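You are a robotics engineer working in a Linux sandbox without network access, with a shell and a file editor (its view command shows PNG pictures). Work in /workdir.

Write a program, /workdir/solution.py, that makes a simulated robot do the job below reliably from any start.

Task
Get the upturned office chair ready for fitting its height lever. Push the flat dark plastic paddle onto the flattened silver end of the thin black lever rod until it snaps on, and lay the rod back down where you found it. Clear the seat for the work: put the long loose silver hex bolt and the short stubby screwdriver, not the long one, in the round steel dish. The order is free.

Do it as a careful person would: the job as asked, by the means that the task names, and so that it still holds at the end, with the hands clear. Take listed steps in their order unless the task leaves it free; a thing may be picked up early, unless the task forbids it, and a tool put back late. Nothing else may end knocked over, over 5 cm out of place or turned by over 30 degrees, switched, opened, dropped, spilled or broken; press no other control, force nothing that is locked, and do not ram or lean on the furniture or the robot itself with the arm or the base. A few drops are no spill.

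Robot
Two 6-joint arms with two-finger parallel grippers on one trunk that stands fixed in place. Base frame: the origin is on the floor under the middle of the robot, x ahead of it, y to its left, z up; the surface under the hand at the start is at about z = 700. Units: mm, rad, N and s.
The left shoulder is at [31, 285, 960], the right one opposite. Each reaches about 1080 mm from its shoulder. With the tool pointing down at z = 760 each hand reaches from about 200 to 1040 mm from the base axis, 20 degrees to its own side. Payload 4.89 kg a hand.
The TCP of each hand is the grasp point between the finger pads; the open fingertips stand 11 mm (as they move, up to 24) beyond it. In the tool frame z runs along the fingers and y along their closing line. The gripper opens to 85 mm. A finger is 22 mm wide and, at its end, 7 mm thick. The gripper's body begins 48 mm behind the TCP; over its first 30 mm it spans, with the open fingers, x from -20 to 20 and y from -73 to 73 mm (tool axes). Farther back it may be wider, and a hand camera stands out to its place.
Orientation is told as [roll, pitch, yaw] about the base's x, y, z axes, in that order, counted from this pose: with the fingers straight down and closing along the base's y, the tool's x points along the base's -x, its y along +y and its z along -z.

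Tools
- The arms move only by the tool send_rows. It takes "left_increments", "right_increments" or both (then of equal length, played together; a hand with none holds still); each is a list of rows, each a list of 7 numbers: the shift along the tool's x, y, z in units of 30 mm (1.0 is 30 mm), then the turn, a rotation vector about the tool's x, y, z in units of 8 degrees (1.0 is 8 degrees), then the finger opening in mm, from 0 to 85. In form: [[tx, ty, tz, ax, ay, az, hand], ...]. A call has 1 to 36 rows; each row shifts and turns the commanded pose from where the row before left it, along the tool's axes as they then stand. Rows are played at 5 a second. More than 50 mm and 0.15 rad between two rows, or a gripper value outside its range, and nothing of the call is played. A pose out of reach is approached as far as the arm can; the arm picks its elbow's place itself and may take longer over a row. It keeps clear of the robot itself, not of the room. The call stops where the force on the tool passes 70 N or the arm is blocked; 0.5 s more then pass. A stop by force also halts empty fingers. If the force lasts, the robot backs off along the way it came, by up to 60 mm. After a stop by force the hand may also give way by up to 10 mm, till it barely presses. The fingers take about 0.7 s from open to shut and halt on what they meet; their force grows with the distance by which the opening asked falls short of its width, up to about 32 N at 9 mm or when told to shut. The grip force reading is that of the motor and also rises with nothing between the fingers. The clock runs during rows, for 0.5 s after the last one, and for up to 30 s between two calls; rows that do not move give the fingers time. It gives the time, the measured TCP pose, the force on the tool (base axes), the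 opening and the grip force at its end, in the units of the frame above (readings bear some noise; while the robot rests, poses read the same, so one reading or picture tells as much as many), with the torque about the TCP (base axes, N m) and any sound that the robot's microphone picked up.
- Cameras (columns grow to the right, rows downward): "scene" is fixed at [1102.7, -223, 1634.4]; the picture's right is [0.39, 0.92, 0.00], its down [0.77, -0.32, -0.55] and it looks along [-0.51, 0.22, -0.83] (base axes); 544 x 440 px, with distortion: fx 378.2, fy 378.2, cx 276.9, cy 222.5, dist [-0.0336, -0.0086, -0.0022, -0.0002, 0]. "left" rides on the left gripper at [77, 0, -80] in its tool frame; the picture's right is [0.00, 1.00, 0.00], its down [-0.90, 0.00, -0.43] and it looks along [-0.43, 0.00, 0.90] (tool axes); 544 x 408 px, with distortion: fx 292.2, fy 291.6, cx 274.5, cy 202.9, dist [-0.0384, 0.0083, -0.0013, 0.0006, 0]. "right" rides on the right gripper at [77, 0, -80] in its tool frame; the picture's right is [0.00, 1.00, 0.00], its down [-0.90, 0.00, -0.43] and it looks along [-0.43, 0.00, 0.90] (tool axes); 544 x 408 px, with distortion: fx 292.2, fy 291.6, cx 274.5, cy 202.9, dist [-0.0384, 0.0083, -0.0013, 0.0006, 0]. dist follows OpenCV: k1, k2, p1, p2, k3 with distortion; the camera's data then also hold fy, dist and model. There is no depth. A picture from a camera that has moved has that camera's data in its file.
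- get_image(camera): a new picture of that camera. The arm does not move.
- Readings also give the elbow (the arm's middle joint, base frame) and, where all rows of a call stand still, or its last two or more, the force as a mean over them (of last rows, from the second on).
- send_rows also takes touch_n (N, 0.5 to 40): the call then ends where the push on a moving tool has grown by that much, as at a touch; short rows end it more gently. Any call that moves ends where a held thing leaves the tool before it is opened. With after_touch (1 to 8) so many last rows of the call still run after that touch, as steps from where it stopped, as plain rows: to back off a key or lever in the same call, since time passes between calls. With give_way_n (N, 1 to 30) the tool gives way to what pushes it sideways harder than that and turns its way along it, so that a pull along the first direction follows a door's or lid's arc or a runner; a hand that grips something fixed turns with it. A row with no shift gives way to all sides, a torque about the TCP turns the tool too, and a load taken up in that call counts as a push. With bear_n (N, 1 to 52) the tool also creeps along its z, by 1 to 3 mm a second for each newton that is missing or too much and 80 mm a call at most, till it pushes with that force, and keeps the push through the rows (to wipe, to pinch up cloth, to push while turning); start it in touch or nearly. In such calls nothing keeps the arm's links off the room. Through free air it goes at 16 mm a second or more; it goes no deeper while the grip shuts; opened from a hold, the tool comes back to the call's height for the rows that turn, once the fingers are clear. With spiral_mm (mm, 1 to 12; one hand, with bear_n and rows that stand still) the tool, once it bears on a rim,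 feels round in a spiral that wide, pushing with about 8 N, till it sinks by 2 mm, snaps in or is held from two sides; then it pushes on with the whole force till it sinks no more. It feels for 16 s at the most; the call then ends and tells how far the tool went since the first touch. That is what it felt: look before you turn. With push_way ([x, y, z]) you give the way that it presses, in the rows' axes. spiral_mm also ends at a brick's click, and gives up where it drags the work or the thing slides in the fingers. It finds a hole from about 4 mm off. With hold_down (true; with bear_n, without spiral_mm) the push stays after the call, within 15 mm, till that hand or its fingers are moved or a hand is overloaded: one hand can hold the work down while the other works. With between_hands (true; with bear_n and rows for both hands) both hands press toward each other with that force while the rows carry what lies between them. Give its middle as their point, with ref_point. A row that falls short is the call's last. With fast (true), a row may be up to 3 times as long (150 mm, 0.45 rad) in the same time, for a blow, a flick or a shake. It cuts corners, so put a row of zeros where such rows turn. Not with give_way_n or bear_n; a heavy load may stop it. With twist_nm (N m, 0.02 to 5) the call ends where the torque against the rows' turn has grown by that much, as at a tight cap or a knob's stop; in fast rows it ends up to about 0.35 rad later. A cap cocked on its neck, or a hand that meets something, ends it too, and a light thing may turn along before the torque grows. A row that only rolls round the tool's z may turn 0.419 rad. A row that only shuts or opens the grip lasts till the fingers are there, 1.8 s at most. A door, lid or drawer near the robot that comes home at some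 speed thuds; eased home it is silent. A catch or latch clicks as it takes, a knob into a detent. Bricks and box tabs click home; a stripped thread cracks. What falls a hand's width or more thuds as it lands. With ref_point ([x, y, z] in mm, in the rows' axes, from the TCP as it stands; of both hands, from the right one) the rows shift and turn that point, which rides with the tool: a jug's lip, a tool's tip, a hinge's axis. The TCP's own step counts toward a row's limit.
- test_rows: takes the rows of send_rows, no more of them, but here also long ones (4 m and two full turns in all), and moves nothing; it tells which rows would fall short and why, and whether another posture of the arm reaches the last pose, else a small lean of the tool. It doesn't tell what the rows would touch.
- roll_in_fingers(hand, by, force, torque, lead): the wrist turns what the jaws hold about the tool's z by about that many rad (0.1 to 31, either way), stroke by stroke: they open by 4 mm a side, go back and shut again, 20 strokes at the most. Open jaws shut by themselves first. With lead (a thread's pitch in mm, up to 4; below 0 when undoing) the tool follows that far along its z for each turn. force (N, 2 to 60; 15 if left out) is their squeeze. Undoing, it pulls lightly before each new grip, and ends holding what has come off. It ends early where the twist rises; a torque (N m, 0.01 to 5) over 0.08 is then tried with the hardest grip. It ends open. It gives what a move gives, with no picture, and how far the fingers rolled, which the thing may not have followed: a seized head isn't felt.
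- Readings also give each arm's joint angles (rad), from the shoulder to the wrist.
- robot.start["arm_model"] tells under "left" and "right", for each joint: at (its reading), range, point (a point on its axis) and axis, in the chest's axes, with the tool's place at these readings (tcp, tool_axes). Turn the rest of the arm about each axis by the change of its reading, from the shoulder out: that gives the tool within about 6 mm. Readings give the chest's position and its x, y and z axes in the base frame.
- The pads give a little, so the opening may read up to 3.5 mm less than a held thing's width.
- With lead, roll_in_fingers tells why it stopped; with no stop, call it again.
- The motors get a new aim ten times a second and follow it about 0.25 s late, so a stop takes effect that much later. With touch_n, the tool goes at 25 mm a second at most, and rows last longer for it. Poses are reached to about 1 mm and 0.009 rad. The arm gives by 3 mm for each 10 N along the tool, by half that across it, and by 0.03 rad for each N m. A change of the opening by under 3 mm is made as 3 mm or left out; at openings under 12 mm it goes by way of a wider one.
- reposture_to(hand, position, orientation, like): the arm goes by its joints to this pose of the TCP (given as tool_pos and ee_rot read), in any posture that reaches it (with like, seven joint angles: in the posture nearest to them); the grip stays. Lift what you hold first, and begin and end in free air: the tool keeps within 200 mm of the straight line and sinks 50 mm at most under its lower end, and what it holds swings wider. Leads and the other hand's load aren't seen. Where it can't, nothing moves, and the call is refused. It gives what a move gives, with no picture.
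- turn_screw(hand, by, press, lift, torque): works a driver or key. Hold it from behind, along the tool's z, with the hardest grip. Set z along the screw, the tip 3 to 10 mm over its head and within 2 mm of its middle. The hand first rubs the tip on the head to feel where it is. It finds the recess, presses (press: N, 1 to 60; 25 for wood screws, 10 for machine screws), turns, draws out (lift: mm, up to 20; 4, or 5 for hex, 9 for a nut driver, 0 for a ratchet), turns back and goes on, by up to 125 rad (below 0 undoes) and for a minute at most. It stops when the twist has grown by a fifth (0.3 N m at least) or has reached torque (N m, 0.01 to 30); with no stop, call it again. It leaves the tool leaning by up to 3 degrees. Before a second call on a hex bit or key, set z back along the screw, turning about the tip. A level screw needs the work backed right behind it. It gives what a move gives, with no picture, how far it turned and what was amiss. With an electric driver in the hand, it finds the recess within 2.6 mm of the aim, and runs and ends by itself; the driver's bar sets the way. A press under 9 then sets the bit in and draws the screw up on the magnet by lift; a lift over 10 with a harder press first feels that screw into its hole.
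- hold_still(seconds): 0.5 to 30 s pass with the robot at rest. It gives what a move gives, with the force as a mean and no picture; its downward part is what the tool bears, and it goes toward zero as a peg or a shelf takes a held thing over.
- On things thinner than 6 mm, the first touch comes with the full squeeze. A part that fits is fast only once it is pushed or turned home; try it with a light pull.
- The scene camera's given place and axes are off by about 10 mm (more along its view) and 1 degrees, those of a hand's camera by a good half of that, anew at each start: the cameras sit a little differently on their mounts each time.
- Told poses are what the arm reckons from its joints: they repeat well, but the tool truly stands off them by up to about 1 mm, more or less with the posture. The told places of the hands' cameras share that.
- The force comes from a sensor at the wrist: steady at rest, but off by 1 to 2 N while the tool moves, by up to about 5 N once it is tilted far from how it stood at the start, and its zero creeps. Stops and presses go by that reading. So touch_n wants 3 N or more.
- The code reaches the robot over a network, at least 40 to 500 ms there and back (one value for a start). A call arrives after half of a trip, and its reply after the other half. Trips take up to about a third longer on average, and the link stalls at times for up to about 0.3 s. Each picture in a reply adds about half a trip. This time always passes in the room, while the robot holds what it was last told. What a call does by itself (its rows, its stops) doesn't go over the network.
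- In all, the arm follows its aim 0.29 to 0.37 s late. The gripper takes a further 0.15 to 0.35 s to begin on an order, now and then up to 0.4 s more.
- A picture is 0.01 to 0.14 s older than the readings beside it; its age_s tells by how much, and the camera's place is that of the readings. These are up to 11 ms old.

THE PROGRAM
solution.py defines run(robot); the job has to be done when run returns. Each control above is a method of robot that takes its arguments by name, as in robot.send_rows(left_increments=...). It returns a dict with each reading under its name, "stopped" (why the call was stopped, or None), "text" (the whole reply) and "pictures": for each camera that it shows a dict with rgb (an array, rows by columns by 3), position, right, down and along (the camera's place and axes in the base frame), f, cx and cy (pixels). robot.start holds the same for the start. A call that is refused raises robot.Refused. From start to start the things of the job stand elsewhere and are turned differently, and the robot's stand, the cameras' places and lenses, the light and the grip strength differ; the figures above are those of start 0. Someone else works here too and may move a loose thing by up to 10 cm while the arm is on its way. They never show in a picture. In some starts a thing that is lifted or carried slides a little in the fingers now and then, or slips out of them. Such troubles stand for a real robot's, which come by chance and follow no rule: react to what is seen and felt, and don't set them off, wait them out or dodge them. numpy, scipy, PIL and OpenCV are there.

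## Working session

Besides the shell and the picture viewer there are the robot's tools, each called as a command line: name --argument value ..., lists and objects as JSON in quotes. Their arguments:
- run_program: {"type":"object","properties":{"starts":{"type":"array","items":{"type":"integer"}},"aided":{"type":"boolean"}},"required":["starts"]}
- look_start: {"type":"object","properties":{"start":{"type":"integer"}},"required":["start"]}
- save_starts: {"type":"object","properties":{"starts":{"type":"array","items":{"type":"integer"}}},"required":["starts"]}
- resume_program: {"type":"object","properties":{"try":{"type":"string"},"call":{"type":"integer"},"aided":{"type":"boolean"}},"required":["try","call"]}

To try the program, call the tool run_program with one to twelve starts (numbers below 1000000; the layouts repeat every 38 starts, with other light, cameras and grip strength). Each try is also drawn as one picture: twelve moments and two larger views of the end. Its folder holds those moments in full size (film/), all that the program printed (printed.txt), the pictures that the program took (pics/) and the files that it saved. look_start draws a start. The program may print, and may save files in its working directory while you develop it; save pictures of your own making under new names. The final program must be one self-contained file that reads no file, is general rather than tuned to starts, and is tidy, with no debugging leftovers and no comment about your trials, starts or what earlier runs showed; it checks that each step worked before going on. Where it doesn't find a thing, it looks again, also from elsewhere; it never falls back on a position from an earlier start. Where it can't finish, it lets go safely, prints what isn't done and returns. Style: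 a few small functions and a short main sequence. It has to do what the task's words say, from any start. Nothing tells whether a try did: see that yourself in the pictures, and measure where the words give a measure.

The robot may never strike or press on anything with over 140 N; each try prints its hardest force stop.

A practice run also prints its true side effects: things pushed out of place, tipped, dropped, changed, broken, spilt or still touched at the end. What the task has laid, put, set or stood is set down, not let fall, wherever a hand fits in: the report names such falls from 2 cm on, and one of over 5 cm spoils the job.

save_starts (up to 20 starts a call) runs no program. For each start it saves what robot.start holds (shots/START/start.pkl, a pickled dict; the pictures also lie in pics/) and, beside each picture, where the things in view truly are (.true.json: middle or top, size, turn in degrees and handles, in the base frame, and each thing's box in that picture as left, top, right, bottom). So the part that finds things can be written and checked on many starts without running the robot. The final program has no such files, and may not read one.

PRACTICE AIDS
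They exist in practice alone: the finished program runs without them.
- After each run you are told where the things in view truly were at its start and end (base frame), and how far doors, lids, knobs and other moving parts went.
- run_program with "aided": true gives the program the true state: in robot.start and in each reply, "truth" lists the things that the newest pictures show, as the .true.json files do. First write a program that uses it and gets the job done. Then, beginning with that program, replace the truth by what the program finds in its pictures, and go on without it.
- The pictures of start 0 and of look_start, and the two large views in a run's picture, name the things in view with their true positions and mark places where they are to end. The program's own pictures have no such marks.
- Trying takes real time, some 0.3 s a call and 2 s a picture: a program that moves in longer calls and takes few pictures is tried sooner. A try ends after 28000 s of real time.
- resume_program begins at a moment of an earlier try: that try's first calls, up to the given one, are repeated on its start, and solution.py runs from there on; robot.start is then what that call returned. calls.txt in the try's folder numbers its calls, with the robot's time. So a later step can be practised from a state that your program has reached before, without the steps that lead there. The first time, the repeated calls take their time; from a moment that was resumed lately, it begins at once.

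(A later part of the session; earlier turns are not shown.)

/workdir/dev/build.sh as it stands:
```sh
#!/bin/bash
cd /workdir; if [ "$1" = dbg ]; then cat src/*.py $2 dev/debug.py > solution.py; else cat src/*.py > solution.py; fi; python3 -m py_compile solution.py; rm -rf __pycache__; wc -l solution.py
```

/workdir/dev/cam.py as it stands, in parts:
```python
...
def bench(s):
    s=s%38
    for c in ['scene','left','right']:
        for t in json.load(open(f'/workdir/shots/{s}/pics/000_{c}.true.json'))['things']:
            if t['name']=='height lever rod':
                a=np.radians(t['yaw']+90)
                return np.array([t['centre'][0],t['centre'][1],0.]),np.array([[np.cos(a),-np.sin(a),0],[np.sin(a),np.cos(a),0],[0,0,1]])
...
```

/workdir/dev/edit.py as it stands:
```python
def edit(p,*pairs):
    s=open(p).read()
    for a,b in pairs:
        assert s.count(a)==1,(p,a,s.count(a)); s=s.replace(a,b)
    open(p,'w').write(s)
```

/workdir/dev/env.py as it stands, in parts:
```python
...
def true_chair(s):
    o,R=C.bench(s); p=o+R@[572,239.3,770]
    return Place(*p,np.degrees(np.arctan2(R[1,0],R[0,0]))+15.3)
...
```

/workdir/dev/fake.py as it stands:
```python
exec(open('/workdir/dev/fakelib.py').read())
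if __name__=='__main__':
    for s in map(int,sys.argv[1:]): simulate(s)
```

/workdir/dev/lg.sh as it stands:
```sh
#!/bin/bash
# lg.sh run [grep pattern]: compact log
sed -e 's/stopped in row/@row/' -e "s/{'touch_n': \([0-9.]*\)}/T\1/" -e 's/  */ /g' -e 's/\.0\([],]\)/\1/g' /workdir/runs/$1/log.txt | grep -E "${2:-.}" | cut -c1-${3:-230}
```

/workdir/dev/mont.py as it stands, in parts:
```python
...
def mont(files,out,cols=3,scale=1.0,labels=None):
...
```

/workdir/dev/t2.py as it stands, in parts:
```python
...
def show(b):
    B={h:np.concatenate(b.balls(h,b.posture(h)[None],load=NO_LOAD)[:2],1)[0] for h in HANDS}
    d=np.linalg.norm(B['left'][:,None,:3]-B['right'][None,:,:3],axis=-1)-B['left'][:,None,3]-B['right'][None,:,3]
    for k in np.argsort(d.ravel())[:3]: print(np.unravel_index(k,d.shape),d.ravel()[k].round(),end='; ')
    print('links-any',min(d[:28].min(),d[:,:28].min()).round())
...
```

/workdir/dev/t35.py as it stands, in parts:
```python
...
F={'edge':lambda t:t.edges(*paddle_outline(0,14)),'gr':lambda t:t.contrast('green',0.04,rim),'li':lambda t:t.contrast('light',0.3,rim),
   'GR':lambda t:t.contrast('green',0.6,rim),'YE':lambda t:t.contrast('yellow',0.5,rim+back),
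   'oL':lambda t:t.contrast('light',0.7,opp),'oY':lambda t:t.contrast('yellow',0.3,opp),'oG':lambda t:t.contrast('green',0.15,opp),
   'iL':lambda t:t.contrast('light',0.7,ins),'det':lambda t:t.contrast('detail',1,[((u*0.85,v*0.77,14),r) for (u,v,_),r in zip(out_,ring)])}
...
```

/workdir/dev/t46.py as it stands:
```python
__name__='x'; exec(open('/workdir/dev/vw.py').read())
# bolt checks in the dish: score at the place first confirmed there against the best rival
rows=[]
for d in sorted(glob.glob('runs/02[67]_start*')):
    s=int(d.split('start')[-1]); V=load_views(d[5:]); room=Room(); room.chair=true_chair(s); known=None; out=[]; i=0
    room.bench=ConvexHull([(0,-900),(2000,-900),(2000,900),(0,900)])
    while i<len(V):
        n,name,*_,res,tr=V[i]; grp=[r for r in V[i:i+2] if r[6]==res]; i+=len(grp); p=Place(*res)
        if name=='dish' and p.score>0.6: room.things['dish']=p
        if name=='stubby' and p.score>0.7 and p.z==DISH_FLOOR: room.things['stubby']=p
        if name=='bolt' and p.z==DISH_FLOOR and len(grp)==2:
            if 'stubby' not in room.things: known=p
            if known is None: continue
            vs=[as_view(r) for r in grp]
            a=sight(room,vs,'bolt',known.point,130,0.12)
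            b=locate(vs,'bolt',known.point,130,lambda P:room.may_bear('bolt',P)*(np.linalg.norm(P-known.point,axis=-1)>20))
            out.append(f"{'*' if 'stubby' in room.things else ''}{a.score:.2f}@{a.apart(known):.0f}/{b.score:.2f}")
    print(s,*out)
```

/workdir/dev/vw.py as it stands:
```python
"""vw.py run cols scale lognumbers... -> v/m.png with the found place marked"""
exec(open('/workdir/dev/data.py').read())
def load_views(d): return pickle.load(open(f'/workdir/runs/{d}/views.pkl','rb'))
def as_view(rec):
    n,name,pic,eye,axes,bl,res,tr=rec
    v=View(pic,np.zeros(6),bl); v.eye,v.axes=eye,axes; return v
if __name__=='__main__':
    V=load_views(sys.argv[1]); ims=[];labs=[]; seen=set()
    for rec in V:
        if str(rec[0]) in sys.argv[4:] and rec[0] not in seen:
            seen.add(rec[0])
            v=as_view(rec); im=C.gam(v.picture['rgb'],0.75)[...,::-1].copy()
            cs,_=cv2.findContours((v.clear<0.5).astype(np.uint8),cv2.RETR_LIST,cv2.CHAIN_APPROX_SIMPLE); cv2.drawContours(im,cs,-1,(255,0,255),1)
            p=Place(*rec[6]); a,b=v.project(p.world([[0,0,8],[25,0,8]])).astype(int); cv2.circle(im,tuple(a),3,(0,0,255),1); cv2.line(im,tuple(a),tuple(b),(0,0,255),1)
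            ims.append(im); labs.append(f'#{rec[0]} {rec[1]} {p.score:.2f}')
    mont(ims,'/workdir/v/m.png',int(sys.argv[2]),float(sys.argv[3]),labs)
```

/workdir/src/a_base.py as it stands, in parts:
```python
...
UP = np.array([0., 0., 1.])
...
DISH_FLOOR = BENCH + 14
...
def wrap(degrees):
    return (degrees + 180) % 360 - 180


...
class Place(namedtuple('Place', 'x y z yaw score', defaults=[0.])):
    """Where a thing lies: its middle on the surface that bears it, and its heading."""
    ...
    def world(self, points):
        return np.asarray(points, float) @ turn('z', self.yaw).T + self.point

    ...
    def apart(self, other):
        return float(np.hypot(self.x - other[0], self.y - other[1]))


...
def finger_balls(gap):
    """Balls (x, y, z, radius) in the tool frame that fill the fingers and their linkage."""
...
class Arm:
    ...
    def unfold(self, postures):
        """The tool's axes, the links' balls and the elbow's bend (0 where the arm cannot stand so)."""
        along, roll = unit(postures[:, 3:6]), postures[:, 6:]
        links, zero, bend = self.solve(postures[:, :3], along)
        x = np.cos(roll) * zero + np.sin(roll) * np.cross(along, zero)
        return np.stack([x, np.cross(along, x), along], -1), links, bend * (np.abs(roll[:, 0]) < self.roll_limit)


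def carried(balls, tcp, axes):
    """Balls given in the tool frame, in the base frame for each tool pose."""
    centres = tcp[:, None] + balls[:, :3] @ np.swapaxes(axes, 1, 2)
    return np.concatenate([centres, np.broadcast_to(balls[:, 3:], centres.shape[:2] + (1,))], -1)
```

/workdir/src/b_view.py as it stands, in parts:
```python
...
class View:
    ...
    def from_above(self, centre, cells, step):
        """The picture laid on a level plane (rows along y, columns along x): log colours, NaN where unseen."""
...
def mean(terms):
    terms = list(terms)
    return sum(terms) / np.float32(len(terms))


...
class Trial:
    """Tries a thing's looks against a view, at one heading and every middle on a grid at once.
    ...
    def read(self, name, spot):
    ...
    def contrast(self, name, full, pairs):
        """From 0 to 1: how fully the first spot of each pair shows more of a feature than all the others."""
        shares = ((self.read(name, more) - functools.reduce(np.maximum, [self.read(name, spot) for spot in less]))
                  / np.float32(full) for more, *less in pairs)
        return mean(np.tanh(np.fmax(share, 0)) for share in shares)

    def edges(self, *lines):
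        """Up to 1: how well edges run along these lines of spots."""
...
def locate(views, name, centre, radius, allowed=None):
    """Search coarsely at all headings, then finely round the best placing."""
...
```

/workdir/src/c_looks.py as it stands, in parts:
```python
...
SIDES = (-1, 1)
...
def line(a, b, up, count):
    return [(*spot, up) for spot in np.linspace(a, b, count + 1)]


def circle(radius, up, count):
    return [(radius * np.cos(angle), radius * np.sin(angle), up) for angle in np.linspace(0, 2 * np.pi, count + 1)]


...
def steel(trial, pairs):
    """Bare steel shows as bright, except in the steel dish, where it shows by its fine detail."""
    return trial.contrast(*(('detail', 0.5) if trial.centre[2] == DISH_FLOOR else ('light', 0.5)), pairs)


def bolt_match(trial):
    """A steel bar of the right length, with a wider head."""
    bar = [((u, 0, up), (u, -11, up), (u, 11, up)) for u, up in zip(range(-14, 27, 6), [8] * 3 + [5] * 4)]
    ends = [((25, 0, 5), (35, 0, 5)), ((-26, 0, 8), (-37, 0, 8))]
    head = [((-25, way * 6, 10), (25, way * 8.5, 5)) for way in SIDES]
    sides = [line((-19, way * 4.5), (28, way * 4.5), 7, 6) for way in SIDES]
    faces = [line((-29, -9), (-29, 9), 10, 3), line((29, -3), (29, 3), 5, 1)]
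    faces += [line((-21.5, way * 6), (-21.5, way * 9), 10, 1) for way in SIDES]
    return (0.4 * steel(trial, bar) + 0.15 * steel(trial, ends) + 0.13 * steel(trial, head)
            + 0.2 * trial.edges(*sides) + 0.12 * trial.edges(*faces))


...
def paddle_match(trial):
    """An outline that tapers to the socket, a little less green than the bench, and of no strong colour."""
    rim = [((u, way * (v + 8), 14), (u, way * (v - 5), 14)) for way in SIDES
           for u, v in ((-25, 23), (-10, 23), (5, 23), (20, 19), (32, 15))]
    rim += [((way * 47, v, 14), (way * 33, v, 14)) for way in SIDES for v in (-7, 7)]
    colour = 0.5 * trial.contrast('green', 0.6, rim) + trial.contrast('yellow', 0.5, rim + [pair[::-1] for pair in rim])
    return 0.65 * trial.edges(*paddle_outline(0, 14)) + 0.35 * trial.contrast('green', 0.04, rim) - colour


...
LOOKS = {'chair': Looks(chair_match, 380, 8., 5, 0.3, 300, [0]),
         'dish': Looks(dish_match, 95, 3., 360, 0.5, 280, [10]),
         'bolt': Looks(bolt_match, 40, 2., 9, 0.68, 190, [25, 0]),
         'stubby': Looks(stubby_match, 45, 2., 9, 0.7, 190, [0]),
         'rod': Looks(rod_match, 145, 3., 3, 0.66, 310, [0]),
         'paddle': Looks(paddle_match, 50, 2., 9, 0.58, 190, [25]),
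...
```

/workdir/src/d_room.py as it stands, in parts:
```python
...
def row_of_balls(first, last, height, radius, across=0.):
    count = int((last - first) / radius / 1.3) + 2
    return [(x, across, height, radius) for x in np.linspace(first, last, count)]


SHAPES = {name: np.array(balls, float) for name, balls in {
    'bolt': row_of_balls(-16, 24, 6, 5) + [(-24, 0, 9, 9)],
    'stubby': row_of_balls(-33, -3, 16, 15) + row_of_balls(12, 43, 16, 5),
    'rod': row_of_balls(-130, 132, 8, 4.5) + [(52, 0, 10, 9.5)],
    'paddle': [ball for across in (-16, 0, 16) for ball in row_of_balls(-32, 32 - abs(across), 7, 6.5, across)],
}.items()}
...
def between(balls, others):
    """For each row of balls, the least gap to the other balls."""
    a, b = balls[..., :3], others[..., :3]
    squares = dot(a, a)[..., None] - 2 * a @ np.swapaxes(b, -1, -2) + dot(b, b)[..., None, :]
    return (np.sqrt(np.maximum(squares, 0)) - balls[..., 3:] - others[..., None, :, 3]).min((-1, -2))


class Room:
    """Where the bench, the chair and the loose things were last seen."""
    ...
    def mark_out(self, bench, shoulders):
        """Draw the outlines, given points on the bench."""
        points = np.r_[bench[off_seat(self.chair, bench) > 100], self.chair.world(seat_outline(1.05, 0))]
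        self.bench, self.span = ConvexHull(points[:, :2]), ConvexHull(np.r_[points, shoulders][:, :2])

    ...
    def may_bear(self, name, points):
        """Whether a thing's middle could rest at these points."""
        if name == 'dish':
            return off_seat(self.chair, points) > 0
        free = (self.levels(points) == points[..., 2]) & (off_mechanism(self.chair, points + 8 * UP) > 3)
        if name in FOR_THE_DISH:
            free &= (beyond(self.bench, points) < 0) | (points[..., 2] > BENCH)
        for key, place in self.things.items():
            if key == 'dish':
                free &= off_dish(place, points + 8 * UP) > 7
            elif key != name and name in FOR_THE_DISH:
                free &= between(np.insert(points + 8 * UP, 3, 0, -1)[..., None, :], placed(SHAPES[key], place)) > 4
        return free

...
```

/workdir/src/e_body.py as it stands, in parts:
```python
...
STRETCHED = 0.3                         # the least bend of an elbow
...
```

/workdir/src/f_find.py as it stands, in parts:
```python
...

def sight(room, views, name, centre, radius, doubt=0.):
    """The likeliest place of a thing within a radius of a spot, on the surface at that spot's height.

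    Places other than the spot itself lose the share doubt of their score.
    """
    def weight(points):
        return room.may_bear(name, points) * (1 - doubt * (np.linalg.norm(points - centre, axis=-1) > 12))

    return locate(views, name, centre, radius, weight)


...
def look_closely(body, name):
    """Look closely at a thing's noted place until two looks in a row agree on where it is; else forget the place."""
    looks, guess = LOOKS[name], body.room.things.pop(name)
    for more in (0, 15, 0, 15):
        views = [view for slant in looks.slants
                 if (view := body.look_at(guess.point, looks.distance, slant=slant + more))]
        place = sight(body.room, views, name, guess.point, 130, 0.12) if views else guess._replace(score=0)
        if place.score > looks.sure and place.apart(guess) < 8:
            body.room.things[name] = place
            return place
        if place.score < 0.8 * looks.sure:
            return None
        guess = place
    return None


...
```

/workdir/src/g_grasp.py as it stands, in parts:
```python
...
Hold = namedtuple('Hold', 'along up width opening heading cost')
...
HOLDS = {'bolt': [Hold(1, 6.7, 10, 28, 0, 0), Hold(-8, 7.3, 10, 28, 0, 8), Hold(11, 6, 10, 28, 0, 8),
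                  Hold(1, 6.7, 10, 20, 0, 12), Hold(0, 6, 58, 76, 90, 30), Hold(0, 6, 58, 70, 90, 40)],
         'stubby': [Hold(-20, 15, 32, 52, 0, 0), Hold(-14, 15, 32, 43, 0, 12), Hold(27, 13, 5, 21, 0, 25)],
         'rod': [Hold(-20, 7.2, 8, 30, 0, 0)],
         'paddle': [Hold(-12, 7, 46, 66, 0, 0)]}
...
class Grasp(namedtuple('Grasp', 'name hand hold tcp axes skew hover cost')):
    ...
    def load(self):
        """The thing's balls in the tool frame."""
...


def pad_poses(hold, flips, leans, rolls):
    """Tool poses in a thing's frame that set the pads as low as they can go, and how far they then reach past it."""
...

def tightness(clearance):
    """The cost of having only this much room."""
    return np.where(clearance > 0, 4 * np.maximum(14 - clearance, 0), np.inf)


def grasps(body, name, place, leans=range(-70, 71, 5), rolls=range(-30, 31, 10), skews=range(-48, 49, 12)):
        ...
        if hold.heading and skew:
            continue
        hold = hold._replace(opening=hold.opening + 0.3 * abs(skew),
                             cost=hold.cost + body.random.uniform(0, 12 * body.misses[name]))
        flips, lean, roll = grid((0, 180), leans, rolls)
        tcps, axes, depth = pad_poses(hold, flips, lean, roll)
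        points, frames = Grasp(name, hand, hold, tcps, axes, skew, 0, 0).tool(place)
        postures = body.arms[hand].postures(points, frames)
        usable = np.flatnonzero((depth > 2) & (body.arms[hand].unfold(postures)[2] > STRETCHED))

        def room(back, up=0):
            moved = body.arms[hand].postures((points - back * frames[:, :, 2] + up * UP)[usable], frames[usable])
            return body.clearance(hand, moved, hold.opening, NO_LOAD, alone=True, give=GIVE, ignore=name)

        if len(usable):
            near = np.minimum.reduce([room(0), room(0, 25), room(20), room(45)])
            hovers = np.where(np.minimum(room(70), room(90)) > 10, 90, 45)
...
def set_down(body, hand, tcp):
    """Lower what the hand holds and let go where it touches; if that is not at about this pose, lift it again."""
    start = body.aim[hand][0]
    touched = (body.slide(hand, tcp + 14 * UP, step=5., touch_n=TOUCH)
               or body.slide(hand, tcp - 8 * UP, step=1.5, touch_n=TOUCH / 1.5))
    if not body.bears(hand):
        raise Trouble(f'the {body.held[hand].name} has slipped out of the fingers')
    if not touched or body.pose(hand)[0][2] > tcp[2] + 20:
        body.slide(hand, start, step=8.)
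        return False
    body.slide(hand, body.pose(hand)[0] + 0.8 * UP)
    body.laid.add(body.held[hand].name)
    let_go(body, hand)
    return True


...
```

```bash
cd /workdir; sed -e 's/>20))/>52))/' -e "s/if known is None: continue/if known is None or 'stubby' in room.things: continue/" -e "s/a=sight(room,vs,'bolt',known.point,130,0.12)/a=known/" -e "s/print(s,\*out)/print(s,*out,end=' | ')/" dev/t46.py > dev/t47.py; python3 dev/t47.py; echo; grep -h 'sight bolt r130' runs/02[167]_start*/log.txt | grep ',770 ' | sed 's/.* s0\.\([0-9]*\)).*/\1/' | sort -n | tr '\n' ' '; echo; for r in 021_start107 026_start115 027_start161; do echo == $r; dev/lg.sh $r 'sight bolt r130|PRINT|PICK b|gap [0-9.]+ [0-9][0-9]|TOUCH' 140 | head -7; done; cat dev/mc.py | head -40
```

```text
112 0.88@0/0.69 | 113 0.88@0/0.75 | 114 0.88@0/0.71 | 115 0.90@0/0.67 | 116 0.85@0/0.70 | 117 0.89@0/0.66 | 118 0.80@0/0.69 | 119 0.84@0/0.68 | 120 0.91@0/0.70 | 121 0.81@0/0.70 | 122 0.89@0/0.72 | 123 0.90@0/0.73 | 124 0.86@0/0.70 | 125 0.87@0/0.73 | 126 0.89@0/0.72 | 127 0.82@0/0.69 | 128 0.88@0/0.71 | 129 0.84@0/0.68 | 130 0.86@0/0.74 | 131 0.85@0/0.66 | 132 0.89@0/0.71 | 133 0.86@0/0.73 | 134 0.87@0/0.68 | 161 0.91@0/0.70 | 
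42 47 49 49 49 52 55 59 65 73 75 78 79 80 81 81 81 82 82 82 83 83 83 83 83 83 84 84 84 84 85 85 85 85 85 85 86 86 86 86 86 86 86 86 86 87 87 87 88 88 88 89 89 89 89 89 89 89 90 90 90 90 90 90 90 90 91 91 91 92 92 92 92 92 92 92 92 92 92 92 92 92 92 92 93 93 93 93 93 94 94 94 
== 021_start107
 #38 sight bolt r130 (956.1,-43.1,770 y35.8 s0.81) 
#38 PICK bolt right tilt25 roll0 sk0 (1, 6.7, 10, 28, 0, 0.0) hv90 c18
 #44 t95 right 3r [955. -45.1 799.1] F [ 0.3 -0.5 0.6] gap 0.0 22.9 
PRINT Trouble: the bolt does not sit between the fingers.
 #54 sight bolt r130 (1054.8,-26.3,770 y-155.4 s0.65) 
 #58 sight bolt r130 (1056.1,-25.4,770 y25.9 s0.82) 
#58 PICK bolt right tilt45 roll0 sk0 (-8, 7.3, 10, 28, 0, 10.710433141007893) hv90 c35
== 026_start115
 #40 sight bolt r130 (973,184.1,770 y14.0 s0.83) 
#40 PICK bolt left tilt30 roll0 sk0 (1, 6.7, 10, 28, 0, 0.0) hv90 c18
 #46 t111 left 3r [969.7 182.3 798.1] F [-1.6 0.8 -0.7] gap 9.6 42.1 
 #47 t113 left 4r [969.3 182.5 818.4] F [-0.9 0.8 -0.9] gap 0.0 33.2 @row 4 (left hand): the held thing left the tool
PRINT Trouble: the bolt does not sit between the fingers.
 #57 sight bolt r130 (977.6,184.2,770 y16.9 s0.78) 
#57 PICK bolt left tilt30 roll0 sk0 (1, 6.7, 10, 28, 0, 9.813393677672117) hv90 c28
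== 027_start161
 #37 sight bolt r130 (866.9,-54.8,770 y-146.8 s0.90) 
#37 PICK bolt right tilt30 roll0 sk0 (1, 6.7, 10, 28, 0, 0.0) hv90 c21
 #44 t97 right 3r [862. -58.1 799.1] F [-0.7 1.1 -0.2] gap 0.0 34.3 
PRINT Trouble: the bolt does not sit between the fingers.
 #55 sight bolt r130 (870.7,-117,770 y-98.5 s0.73) 
 #59 sight bolt r130 (870.5,-117.3,770 y-98.4 s0.81) 
#59 PICK bolt right tilt20 roll0 sk12 (1, 6.7, 10, 31.6, 0, 0.40558994780958324) hv45 c34
exec(open('/workdir/dev/fakelib.py').read())
rng=np.random.default_rng(int(sys.argv[1])); mode=sys.argv[2]; reps=int(sys.argv[3]); res=[]
for s in range(int(sys.argv[1])%2,38,2):
    b,T=setup(s); chair=b.room.chair
    for name in FOR_THE_DISH:
        line=[]
        for k in range(reps):
            b.room.things=dict(T); b.room.chair=chair
            while True:
                p=T[name]
                if mode=='nom': p=p._replace(x=p.x+rng.normal(0,1),y=p.y+rng.normal(0,1),yaw=p.yaw+rng.normal(0,2)); break
                r=rng.uniform(40,100); a=rng.uniform(0,2*np.pi)
                p=p._replace(x=p.x+r*np.cos(a),y=p.y+r*np.sin(a),yaw=p.yaw+(rng.uniform(-10,10) if mode=='move' else rng.uniform(-180,180)))
                balls=placed(SHAPES[name],p)
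                if (off_seat(chair,balls[:,:3])<-25).all() and b.room.clearance(balls[None],give=GIVE,ignore=name)[0]>2: break
            b.room.chair=chair._replace(x=chair.x+rng.normal(0,2),y=chair.y+rng.normal(0,2),yaw=chair.yaw+rng.normal(0,.5))
            b.room.things[name]=p
            gs=grasps(b,name,p); g=next((g for g in gs[:60] if berth(b,g)),None)
            res.append((s,name,tuple(p),len(gs),g and g.cost,g and desc(g)))
            line.append('--' if not gs else 'B' if g is None else f'{g.cost:.0f}')
        if any(l in('--','B') or int(l)>70 for l in line): print(s,name,' '.join(line),flush=True)
pickle.dump(res,open(f'/tmp/mc_{mode}_{sys.argv[1]}.pkl','wb'))
print(mode,'fail',np.mean([r[4] is None for r in res]),'cost>70',np.mean([r[4] is not None and r[4]>70 for r in res]))
```

```bash
cd /workdir; cat > dev/t48.py <<'E'
__name__='x'; exec(open('/workdir/dev/vw.py').read())
# collect (views, room things, true place) for bolt checks in the dish
D=[]
for d in sorted(glob.glob('runs/02[167]_start*')):
    s=int(d.split('start')[-1]); V=load_views(d[5:]); room=Room(); room.chair=true_chair(s); known=None; i=0; cnt=0
    room.bench=ConvexHull([(0,-900),(2000,-900),(2000,900),(0,900)])
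    while i<len(V):
        n,name,*_,res,tr=V[i]; grp=[r for r in V[i:i+2] if r[6]==res]; i+=len(grp); p=Place(*res)
        if name=='dish' and p.score>0.6: room.things['dish']=p
        if name=='stubby' and p.score>0.7 and p.z==DISH_FLOOR: room.things['stubby']=p
        if name=='bolt' and p.z==DISH_FLOOR and len(grp)==2:
            if 'stubby' not in room.things: known=p
            if known is None: continue
            cnt+=1
            if cnt>6: continue
            vs=[as_view(r) for r in grp]
            a=locate(vs,'bolt',known.point,16)
            if abs(wrap(2*(a.yaw-known.yaw)))>70: print(s,n,'turned',a.yaw,known.yaw,a.score)
            D.append((s,n,grp,dict(room.things),a))
pickle.dump(D,open('/tmp/dishbolt.pkl','wb')); print(len(D))
E
python3 dev/t48.py; cat > dev/t49.py <<'E'
__name__='x'; exec(open('/workdir/dev/vw.py').read())
D=pickle.load(open('/tmp/dishbolt.pkl','rb'))
def rival(vs,s,things,a):
    room=Room(); room.chair=true_chair(s); room.things=things; room.bench=ConvexHull([(0,-900),(2000,-900),(2000,900),(0,900)])
    return locate(vs,'bolt',[*things['dish'][:2],DISH_FLOOR],72,lambda P:room.may_bear('bolt',P)*(np.linalg.norm(P-a.point,axis=-1)>22))
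def parts(trial):
    bar = [((u, 0, up), (u, -11, up), (u, 11, up)) for u, up in zip(range(-14, 27, 6), [8] * 3 + [5] * 4)]
    ends = [((25, 0, 5), (35, 0, 5)), ((-26, 0, 8), (-37, 0, 8))]
    head = [((-25, way * 6, 10), (25, way * 8.5, 5)) for way in SIDES]
    sides = [line((-19, way * 4.5), (28, way * 4.5), 7, 6) for way in SIDES]
    faces = [line((-29, -9), (-29, 9), 10, 3), line((29, -3), (29, 3), 5, 1)]
    faces += [line((-21.5, way * 6), (-21.5, way * 9), 10, 1) for way in SIDES]
    return [steel(trial,bar),steel(trial,ends),steel(trial,head),trial.edges(*sides),trial.edges(*faces)]
def at(vs,p):
    out=[]
    for v in vs:
        t=Trial(v,p.point,0,40,0.4); t.yaw=p.yaw; out.append([float(x[0,0]) for x in parts(t)])
    return np.mean(out,0)
if sys.argv[1:]==['1']:
    T=[];F=[];ims=[];labs=[]
    for s,n,grp,things,a in D:
        vs=[as_view(r) for r in grp]; b=rival(vs,s,things,a); T.append(np.r_[at(vs,a),a.score,things['dish'].apart(a)]); F.append(np.r_[at(vs,b),b.score,things['dish'].apart(b)])
        if b.score>0.745 or a.score<0.75:
            for v in vs:
                c=np.array([*things['dish'][:2],DISH_FLOOR+7]); im=show(v.from_above(c,90,0.9),0.9)
                for p,col in((a,(0,255,0)),(b,(0,0,255))):
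                    q=((p.world([[-33,0,0],[-40,0,0],[33,0,0]])-c)[:,:2]/0.9+90).astype(int); cv2.line(im,tuple(q[0]),tuple(q[1]),col,2); cv2.circle(im,tuple(q[2]),2,col,-1)
                ims.append(im); labs.append(f'{s} {a.score:.2f}/{b.score:.2f}')
    for X in (T,F): print(np.percentile(X,[0,10,50,90,100],0))
    mont(ims[:40],'v/m.png',8,1,labs)
E
rm v/m.png; python3 dev/t49.py 1; ls v/m.png
```

```text
103 143 turned 3.3889613838478 -75.92637506844724 0.6596421003341675
119 142 turned -111.13774745313643 29.23003839523375 0.6540675163269043
134 146 turned 161.86078284514974 -75.5499782058243 0.655595600605011Traceback (most recent call last):
  File "/workdir/dev/t48.py", line 20, in <module>
    pickle.dump(D,open('/tmp/dishbolt.pkl','wb')); print(len(D))
    ~~~~~~~~~~~^^^^^^^^^^^^^^^^^^^^^^^^^^^^^^^^^^
_pickle.PicklingError: Can't pickle <class 'x.Place'>: import of module 'x' failed
Traceback (most recent call last):
  File "/workdir/dev/t49.py", line 2, in <module>
    D=pickle.load(open('/tmp/dishbolt.pkl','rb'))
EOFError: Ran out of input
ls: cannot access 'v/m.png': No such file or directory
```

```bash
cd /workdir; sed -i "s/^__name__='x'; exec(open('\/workdir\/dev\/vw.py').read())/exec(open('\/workdir\/dev\/vw.py').read().split('if __name__')[0])/" dev/t48.py dev/t49.py; sed -i "s/a.yaw,known.yaw,a.score)/a.yaw,known.yaw,a.score); continue/" dev/t48.py; python3 dev/t48.py; python3 dev/t49.py 1; ls v/m.png
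```

```text
103 143 turned 3.3889613838478 -75.92637506844724 0.6596421003341675
119 142 turned -111.13774745313643 29.23003839523375 0.6540675163269043
134 146 turned 161.86078284514974 -75.5499782058243 0.655595600605011
82
[[ 0.37  0.47  0.21  0.47  0.    0.61  1.82]
 [ 0.7   0.85  0.74  0.6   0.22  0.73 14.97]
 [ 0.97  0.99  0.97  0.75  0.48  0.87 18.95]
 [ 0.99  1.    0.99  0.85  0.7   0.9  23.34]
 [ 1.    1.    1.    0.95  0.93  0.92 33.24]]
[[ 0.73  0.63  0.52  0.18 -0.27  0.67 20.82]
 [ 0.91  0.76  0.56  0.27 -0.13  0.69 34.57]
 [ 0.98  0.98  0.7   0.41  0.06  0.72 55.38]
 [ 1.    0.99  0.94  0.62  0.35  0.76 57.1 ]
 [ 1.    1.    1.    0.73  0.67  0.8  57.39]]
v/m.png
```

View /workdir/v/m.png

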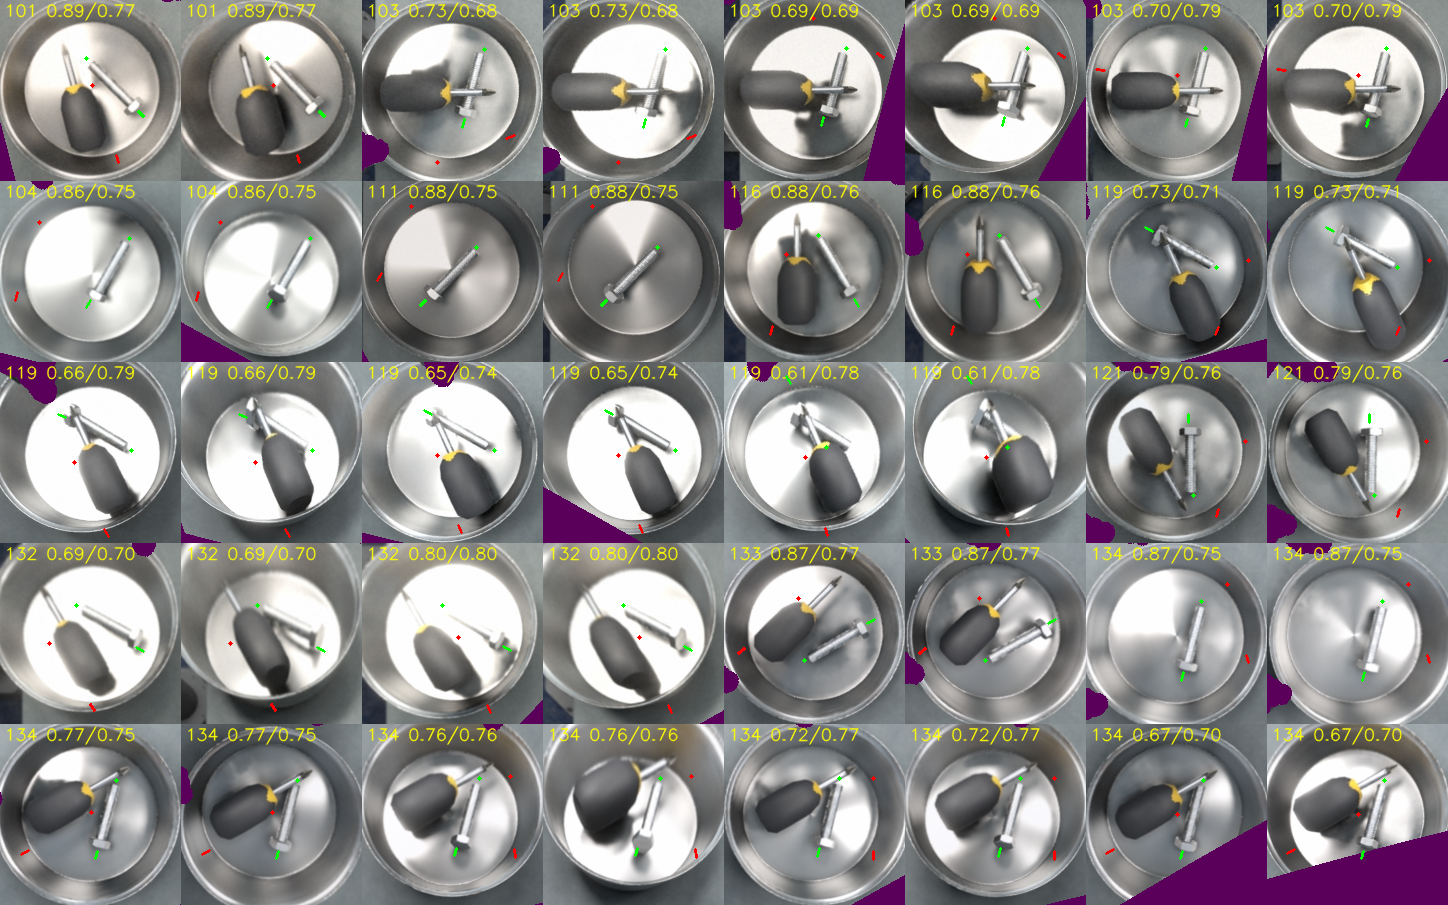

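```bash
cd /workdir; sed -i 's/free &= off_dish(place, points + 8 \* UP) > 7/free \&= off_dish(place, points + 8 * UP) > 13/' src/d_room.py; cat > dev/t50.py <<'E'
import sys; sys.argv=sys.argv[:1]+['x']+sys.argv[1:]
exec(open('/workdir/dev/t49.py').read())
for w in ([.4,.15,.13,.2,.12],[.27,.1,.13,.32,.18]):
    LOOKS['bolt']=LOOKS['bolt']._replace(match=lambda t:sum(a*b for a,b in zip(w,parts(t))))
    R={0:[],1:[]}
    for s,n,grp,things,a in D:
        vs=[as_view(r) for r in grp]; b=rival(vs,s,things,a); a=locate(vs,'bolt',a.point,6)
        R['stubby' in things].append((a.score,b.score,things['dish'].apart(b)))
    for k in R: print(w,'with stubby' if k else 'alone',len(R[k]),np.percentile(R[k],[0,10,50,90,100],0).T.tolist().__repr__()[:0],*np.percentile(R[k],[0,10,50,90,100],0).T)
E
python3 dev/t50.py
```

```text
[0.4, 0.15, 0.13, 0.2, 0.12] alone 34  [0.8  0.82 0.88 0.9  0.91] [0.42 0.54 0.61 0.68 0.73] [18.71 23.89 35.53 48.17 51.44]
[0.4, 0.15, 0.13, 0.2, 0.12] with stubby 48  [0.58 0.69 0.87 0.9  0.92] [0.61 0.65 0.71 0.77 0.8 ] [ 9.28 26.   35.41 41.24 51.37]
[0.27, 0.1, 0.13, 0.32, 0.18] alone 34  [0.74 0.77 0.83 0.86 0.87] [0.39 0.47 0.52 0.62 0.65] [ 6.16 23.77 34.85 48.13 51.4 ]
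[0.27, 0.1, 0.13, 0.32, 0.18] with stubby 48  [0.53 0.68 0.81 0.86 0.88] [0.5  0.58 0.64 0.69 0.74] [13.27 25.95 36.48 46.3  51.37]
```

```bash
cd /workdir; python3 - <<'E'
exec(open('dev/edit.py').read())
edit('src/c_looks.py',('''    """A steel bar of the right length, with a wider head."""''','''    """A steel bar of the right length, with a wider head. Among the dish's reflections its outline counts for more."""'''),
('''    return (0.4 * steel(trial, bar) + 0.15 * steel(trial, ends) + 0.13 * steel(trial, head)
            + 0.2 * trial.edges(*sides) + 0.12 * trial.edges(*faces))
''','''    shine = 0.59 * steel(trial, bar) + 0.22 * steel(trial, ends) + 0.19 * steel(trial, head)
    outline = 0.63 * trial.edges(*sides) + 0.37 * trial.edges(*faces)
    return shine + (0.5 if trial.centre[2] == DISH_FLOOR else 0.32) * (outline - shine)
'''),
('''    colour = 0.5 * trial.contrast('green', 0.6, rim) + trial.contrast('yellow', 0.5, rim + [pair[::-1] for pair in rim])
''','''    both_ways = rim + [pair[::-1] for pair in rim]
    colour = 0.5 * trial.contrast('green', 0.6, rim) + trial.contrast('yellow', 0.5, both_ways)
'''))
edit('src/f_find.py',('''def sight(room, views, name, centre, radius, doubt=0.):
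    """The likeliest place of a thing within a radius of a spot, on the surface at that spot's height.

    Places other than the spot itself lose the share doubt of their score.
    """
    def weight(points):
        return room.may_bear(name, points) * (1 - doubt * (np.linalg.norm(points - centre, axis=-1) > 12))
''','''def sight(room, views, name, centre, radius, laid_at=None):
    """The likeliest place of a thing within a radius of a spot, on the surface at that spot's height.

    A thing needs less proof at the place where it was laid down.
    """
    def weight(points):
        trust = 0.12 * (np.linalg.norm(points - laid_at.point, axis=-1) < 12) if laid_at else 0
        return room.may_bear(name, points) * (1 + trust)
'''),
('''    for more in (0, 15, 0, 15):''','''    laid_at = guess if name in body.laid and guess.z == DISH_FLOOR else None
    for more in (0, 15, 0, 15):'''),
("130, 0.12) if views","130, laid_at) if views"))
edit('src/d_room.py',("row_of_balls(-33, -3, 16, 15) + row_of_balls(12, 43, 16, 5)","row_of_balls(-33, -3, 16, 15) + [(9, 0, 15, 8)] + row_of_balls(18, 43, 15, 3.5)"))
edit('src/g_grasp.py',('''def tightness(''','''def fouls(name, hold, tcps, axes):
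    """Whether the shutting fingers would meet a thicker part of a thing first."""
    return (between(carried(finger_balls(hold.width), tcps, axes), SHAPES[name]) < -2.6) & (hold.heading == 0)


def tightness('''),
("usable = np.flatnonzero((depth > 2) & (body.arms[hand].unfold(postures)[2] > STRETCHED))",
"""in_reach = body.arms[hand].unfold(postures)[2] > STRETCHED
        usable = np.flatnonzero(in_reach & (depth > 2) & ~fouls(name, hold, tcps, axes))"""),
("Hold(27, 13, 5, 21, 0, 25)],","Hold(27, 13, 5, 21, 0, 25),\n                    Hold(35, 13, 5, 21, 0, 35)],"),
("tcp - 8 * UP, step=1.5","tcp - 22 * UP, step=1.5"))
E
cat > dev/t51.py <<'E'
exec(open('/workdir/dev/data.py').read())
for name in HOLDS:
    for hold in HOLDS[name]:
        leans=np.arange(-70,71,10.)
        tcps,axes,depth=pad_poses(hold,0*leans,leans,0*leans)
        print(name,hold.along,hold.heading,between(carried(finger_balls(hold.width), tcps, axes), SHAPES[name]).round(1))
E
python3 dev/t51.py; cat dev/fakelib.py
```

```text
bolt 1 0 [ 0.   0.   0.   0.   0.   0.4  0.1  0.1  0.   0.4  0.   0.   0.   0.  -1.7]
bolt -8 0 [ 0.   0.1  0.2 -0.6 -2.3 -2.7 -2.   0.   0.1  0.   0.3  0.3 -0.1 -2.  -3.5]
bolt 11 0 [0.  0.  0.  0.  0.  0.1 0.2 0.1 0.1 0.1 0.3 0.4 0.5 0.4 0.2]
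bolt 1 0 [ 0.   0.   0.   0.   0.   0.4  0.1  0.1  0.   0.4  0.   0.   0.   0.  -1.7]
bolt 0 90 [-3.4 -3.5 -3.5 -3.6 -3.5 -3.  -3.4 -3.3 -3.4 -3.  -3.5 -3.6 -3.5 -3.5 -3.4]
bolt 0 90 [-3.4 -3.5 -3.5 -3.6 -3.5 -3.  -3.4 -3.3 -3.4 -3.  -3.5 -3.6 -3.5 -3.5 -3.4]
stubby -20 0 [0.1 0.1 0.3 0.7 1.  1.1 1.2 1.1 1.1 1.2 1.1 1.  0.7 0.1 0.6]
stubby -14 0 [0.4 0.4 1.1 1.  1.2 1.  1.1 1.  1.  1.1 1.1 0.7 0.4 0.4 0.1]
stubby 27 0 [ -8.4  -4.8  -4.7  -5.2  -5.1  -3.2  -1.2  -0.5  -0.8  -0.9  -0.9  -0.9  -0.8  -4.9 -10.1]
stubby 35 0 [-3.1 -1.7 -0.8 -0.9 -0.8 -1.  -0.9 -0.5 -0.8 -1.  -0.6 -0.4 -0.8 -3.1 -9.9]
rod -20 0 [-0.4 -0.2 -0.3 -0.3 -0.3 -0.5 -0.4  0.1 -0.2 -0.3 -0.3 -0.3 -0.3 -0.3 -0.5]
paddle -12 0 [0.8 1.2 1.2 1.2 1.2 0.6 0.6 1.2 0.6 0.6 1.2 1.2 1.2 1.2 0.8]
lever -20 0 [-0.4 -0.2 -0.3 -0.3 -0.3 -0.5 -0.4  0.1 -0.2 -0.3 -0.3 -0.3 -0.3 -0.3 -0.5]
lever 24 0 [-0.9 -0.2 -0.3 -0.3 -0.2 -0.1 -0.4  0.1 -0.4 -0.2 -0.1 -0.2 -0.3 -0.3 -0.1]
lever 85 0 [-0.4  0.  -0.3 -0.1  0.1 -0.4 -0.5  0.1 -0.4 -0.5 -0.   0.1 -0.3 -0.1 -0.5]
"""kinematic stand-in with true perception, for planning checks"""
exec(open('/workdir/dev/data.py').read())
class Fake:
    Refused=RuntimeError
    def __init__(s,st):
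        s.start=st; s.now={k:v for k,v in st.items() if k not in('pictures',)}; s.n=0; s.rows=0; s.body=None; s.worst=99
    def hold_still(s,**k): return s.now
    def send_rows(s,**k):
        s.n+=1; s.now=dict(s.now); s.now['stopped']=None; s.now['text']=''
        for h in HANDS:
            rows=k.get(h+'_increments')
            if not rows: continue
            p=np.array(s.now[h+'_tool_pos'],float); R=Rotation.from_euler('xyz',s.now[h+'_ee_rot']).as_matrix()@DOWN
            for r in rows:
                r=np.array(r); assert np.linalg.norm(r[:3])*30<=50 and np.radians(np.linalg.norm(r[3:6])*8)<=0.15
                p=p+R@r[:3]*30; R=R@Rotation.from_rotvec(r[3:6]*8,degrees=True).as_matrix(); s.rows+=1
            s.now[h+'_tool_pos']=p; s.now[h+'_ee_rot']=Rotation.from_matrix(R@DOWN.T).as_euler('xyz')
            if rows[-1][6]>0: s.now[h+'_finger_gap']=rows[-1][6]
            else: s.now[h+'_finger_gap']=s.width[h]
        return s.now
def simulate(s,moved=None,verbose=True):
    st=start_of(s); f=Fake(st); f.width={}; b=Body(f); T={n:true_place(s,n)._replace(score=1) for n in NAMES}
    if moved: T.update(moved)
    G=globals(); notes=[]
    b.look=lambda cam:True
    G['sight']=lambda room,view,name,c,r:T[name]; G['still_lies']=lambda *a:True
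    orig=G.setdefault('_orig',{k:G[k] for k in('pick_up','set_down','plan_fitting')})
    def pk(body,g):
        f.width[g.hand]=g.hold.width; z=g.axes[:,2]
        notes.append(f'{g.name}:{g.hand[0]} tilt{np.degrees(np.arccos(-z[2])):.0f} roll{np.degrees(np.arcsin(g.axes[2,1])):.0f} sk{g.skew} hd{g.hold.heading} hv{g.hover} c{g.cost:.0f}')
        orig['pick_up'](body,g)
    def sd(body,hand,tcp):
        n=body.held[hand].name; body.laid.add(n); body.slide(hand,tcp); let_go(body,hand); T[n]=body.room.things[n]._replace(score=1); return True
    def pf(body,r,p):
        a,c,site=orig['plan_fitting'](body,r,p); notes.append('site'+str(np.r_[r.local(site.point),site.yaw-r.yaw].round())); return a,c,site
    def ph(body,g,site,d): body.slide(g.hand,*fitting_pose(g,site,SOCKET)); return True
    G.update(pick_up=pk,set_down=sd,plan_fitting=pf,push_home=ph,holds_fast=lambda *a:True)
    for hand, arm in b.arms.items(): b.go(hand, arm.postures([430, -230 * arm.side, 1150], tool_axes(10 * arm.side, 35))[0])
    b.room.chair=true_chair(s); b.room.things=dict(T); t0=time.time()
    for step,a in ((into_dish,['bolt']),(into_dish,['stubby']),(make_lever,[])):
        try: step(b,*a)
        except Trouble as e:
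            notes.append('FAIL '+str(e))
            try: recover(b)
            except Trouble as e: notes.append('FAIL2 '+str(e))
    try:
        for h in HANDS: b.park(h)
    except Trouble as e: notes.append('FAIL '+str(e))
    if verbose: print(s,' | '.join(notes),f'{f.n}c {f.rows}r {time.time()-t0:.0f}s',flush=True)
    return notes

def setup(s):
    st=start_of(s); f=Fake(st); f.width={}; b=Body(f); T={n:true_place(s,n)._replace(score=1) for n in NAMES}
    for hand, arm in b.arms.items(): b.go(hand, arm.postures([430, -230 * arm.side, 1150], tool_axes(10 * arm.side, 35))[0])
    b.room.chair=true_chair(s); b.room.things=dict(T); return b,T
def desc(g): return f'{g.name}:{g.hand[0]} tilt{np.degrees(np.arccos(-g.axes[2,2])):.0f} roll{np.degrees(np.arcsin(g.axes[2,1])):.0f} camz{g.axes[2,0]:.2f} sk{g.skew} hd{g.hold.heading} hv{g.hover} c{g.cost:.0f}'
```

```bash
cd /workdir; python3 - <<'E'
exec(open('dev/edit.py').read())
edit('dev/fakelib.py',("lambda room,view,name,c,r:T[name]","lambda room,view,name,c,r,l=None:T[name]"),
("b.room.chair=true_chair(s); b.room.things=dict(T); t0","b.room.chair=true_chair(s); fence(b,s); b.room.things=dict(T); t0"),
("b.room.chair=true_chair(s); b.room.things=dict(T); return","b.room.chair=true_chair(s); fence(b,s); b.room.things=dict(T); return"),
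("def simulate(","""def fence(b,s):
    o,R=C.bench(s); b.room.mark_out(np.array([(-80,510,700),(-80,-60,700),(100,-350,700),(550,-350,700),(200,510,700)])@R.T+o,[a.base for a in b.arms.values()])
def simulate("""))
E
(python3 dev/fake.py $(seq 0 2 37) > /tmp/f0.txt 2>&1 &  python3 dev/fake.py $(seq 1 2 37) > /tmp/f1.txt 2>&1; wait); cat /tmp/f0.txt /tmp/f1.txt | sort -n | sed -e 's/ roll0//g' -e 's/ sk0//g' -e 's/ hd0//g' -e 's/ hv90//g' -e 's/tilt/t/g' | cut -c1-150
```

```text
0 bolt:l t55 sk24 c58 | stubby:r t40 c17 | site[ 30. -60.  45.  45.] | rod:l t0 c8 | paddle:r t0 c2 63c 533r 9s
1 bolt:l t30 c18 | stubby:l t30 c16 | site[ 30. -60.  45.  45.] | rod:l t0 c12 | paddle:r t0 c3 63c 523r 8s
2 bolt:l t10 hv45 c20 | stubby:l t35 c18 | site[ 30. -60.  45.   0.] | rod:l t30 c23 | paddle:r t0 c2 62c 517r 8s
3 bolt:l t0 hv45 c7 | stubby:l t30 c15 | site[ 30. -60.  45.   0.] | rod:l t20 c24 | paddle:r t0 c3 63c 535r 8s
4 bolt:l t30 c20 | stubby:l t30 c13 | site[ 30. -60.  45.  20.] | rod:l t10 c15 | paddle:r t0 c3 62c 487r 9s
5 bolt:l t30 c35 | stubby:r t56 roll-10 sk-24 c90 | site[ 30. -60.  45.   0.] | rod:l t30 c20 | paddle:r t0 c3 64c 580r 9s
6 bolt:l t30 c20 | stubby:r t30 c35 | site[ 30. -60.  45.   0.] | rod:l t20 c26 | paddle:r t0 c2 65c 583r 10s
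7 bolt:l t5 hv45 c12 | stubby:l t35 c17 | site[ 30. -60.  45.   0.] | rod:l t20 c18 | paddle:r t0 c3 63c 488r 9s
8 bolt:l t15 hv45 c20 | stubby:l t31 roll10 c35 | site[ 30. -60.  45.  20.] | rod:l t10 c15 | paddle:r t0 c3 61c 472r 7s
9 bolt:r t30 c21 | stubby:r t35 c17 | site[ 30. -60.  45.   0.] | rod:l t30 c20 | paddle:r t0 c1 66c 660r 11s
10 bolt:l t30 c19 | stubby:l t35 c17 | site[ 30. -60.  45.   0.] | rod:l t20 c23 | paddle:r t0 c3 63c 524r 9s
11 bolt:l t30 c20 | stubby:l t36 roll10 c48 | site[ 30. -60.  45.   0.] | rod:l t20 c22 | paddle:r t0 c3 63c 536r 8s
12 bolt:l t15 hv45 c21 | stubby:l t30 c13 | site[ 30. -60.  45.  20.] | rod:l t10 c18 | paddle:r t0 c3 63c 532r 9s
13 bolt:l t30 c21 | stubby:l t40 c19 | site[ 30. -60.  45.   0.] | rod:l t0 c7 | paddle:r t30 c20 63c 523r 7s
14 bolt:l t30 c20 | stubby:l t35 c15 | site[ 30. -60.  45.   0.] | rod:l t0 c8 | paddle:r t30 c20 62c 477r 8s
15 bolt:l t40 sk-48 c82 | stubby:r t51 roll10 c36 | site[ 30. -60.  45.  45.] | rod:l t0 c8 | paddle:r t0 c1 63c 553r 6s
16 bolt:l t5 hv45 c10 | stubby:l t30 c13 | site[ 30. -60.  45.  20.] | rod:l t10 c61 | paddle:r t30 c20 62c 465r 9s
17 bolt:l t15 hv45 c21 | stubby:l t15 hv45 c14 | site[ 30. -60.  45.  20.] | rod:l t10 c63 | paddle:r t30 c20 61c 487r 8s
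18 bolt:l t30 hd90 c51 | stubby:l t51 roll-10 sk24 c71 | site[ 30. -60.  45.  20.] | rod:l t0 c9 | paddle:r t10 c12 63c 517r 6s
19 bolt:l t10 hv45 c19 | stubby:l t40 c48 | site[ 30. -60.  45.   0.] | rod:l t30 c23 | paddle:r t0 c2 62c 492r 9s
20 bolt:l t30 hd90 c51 | stubby:r t30 c16 | site[ 30. -60.  45.  20.] | rod:l t10 c15 | paddle:r t0 c1 64c 593r 9s
21 bolt:l t10 hv45 c17 | stubby:r t51 roll10 c37 | site[ 30. -60.  45.  20.] | rod:l t10 c15 | paddle:r t0 c3 65c 627r 8s
22 bolt:r t40 c25 | stubby:l t30 c16 | site[ 30. -60.  45.  20.] | rod:l t10 c20 | paddle:r t0 c2 65c 610r 9s
23 bolt:l t30 c19 | stubby:r t51 roll-10 c36 | site[ 30. -60.  45.   0.] | rod:l t20 c20 | paddle:r t0 c3 64c 556r 8s
24 bolt:l t5 hv45 c11 | stubby:r t35 c17 | site[ 30. -60.  45.  45.] | rod:l t0 c8 | paddle:r t0 c4 64c 586r 9s
25 bolt:l t15 hv45 c21 | stubby:l t41 roll-10 sk12 c55 | site[ 30. -60.  45.   0.] | rod:l t30 c22 | paddle:r t0 c2 63c 545r 9s
26 bolt:r t40 sk-24 c57 | stubby:r t45 c25 | site[ 70. -60.  45.   0.] | rod:r t10 c13 | paddle:l t0 c10 66c 698r 11s
27 bolt:l t50 sk12 c38 | stubby:l t35 c23 | site[ 30. -60.  45.  20.] | rod:l t10 c67 | paddle:r t30 c20 62c 492r 7s
28 bolt:l t10 hv45 c16 | stubby:r t51 roll10 c33 | site[ 30. -60.  45.  45.] | rod:l t0 c8 | paddle:r t0 c1 63c 518r 8s
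29 bolt:l t30 c19 | stubby:l t40 c17 | site[ 30. -60.  45.   0.] | rod:l t0 c2 | paddle:r t30 c20 61c 438r 7s
30 bolt:l t40 hd90 c60 | stubby:l t10 roll-10 hv45 c20 | site[ 30. -60.  45.   0.] | rod:l t0 c7 | paddle:r t30 c20 64c 562r 7s
31 bolt:r t25 c21 | stubby:l t35 c17 | site[ 30. -60.  45.  45.] | rod:l t0 c4 | paddle:r t0 c2 63c 579r 10s
32 bolt:r t35 c24 | stubby:l t30 c12 | site[ 30. -60.  45.  20.] | rod:l t10 c16 | paddle:r t0 c3 63c 540r 8s
33 bolt:l t20 hv45 c22 | stubby:l t51 roll-10 sk12 c55 | site[ 30. -60.  45.   0.] | rod:l t0 c5 | paddle:r t20 c18 63c 546r 7s
34 bolt:l t10 hv45 c15 | stubby:l t35 c19 | site[ 30. -60.  45.  45.] | rod:l t0 c4 | paddle:r t0 c2 64c 546r 9s
35 bolt:r t40 c31 | stubby:r t30 c15 | site[ 30. -60.  45.  45.] | rod:l t0 c6 | paddle:r t0 c3 63c 575r 12s
36 bolt:l t30 c21 | stubby:l t15 hv45 c14 | site[ 30. -60.  45.  20.] | rod:l t10 c12 | paddle:r t0 c3 61c 480r 9s
37 bolt:l t35 sk24 c45 | stubby:l t25 c10 | site[ 30. -60.  45.  45.] | rod:l t0 c9 | paddle:r t0 c3 61c 496r 8s
```

```bash
cd /workdir; dev/build.sh dbg
```

```text
1547 solution.py
```

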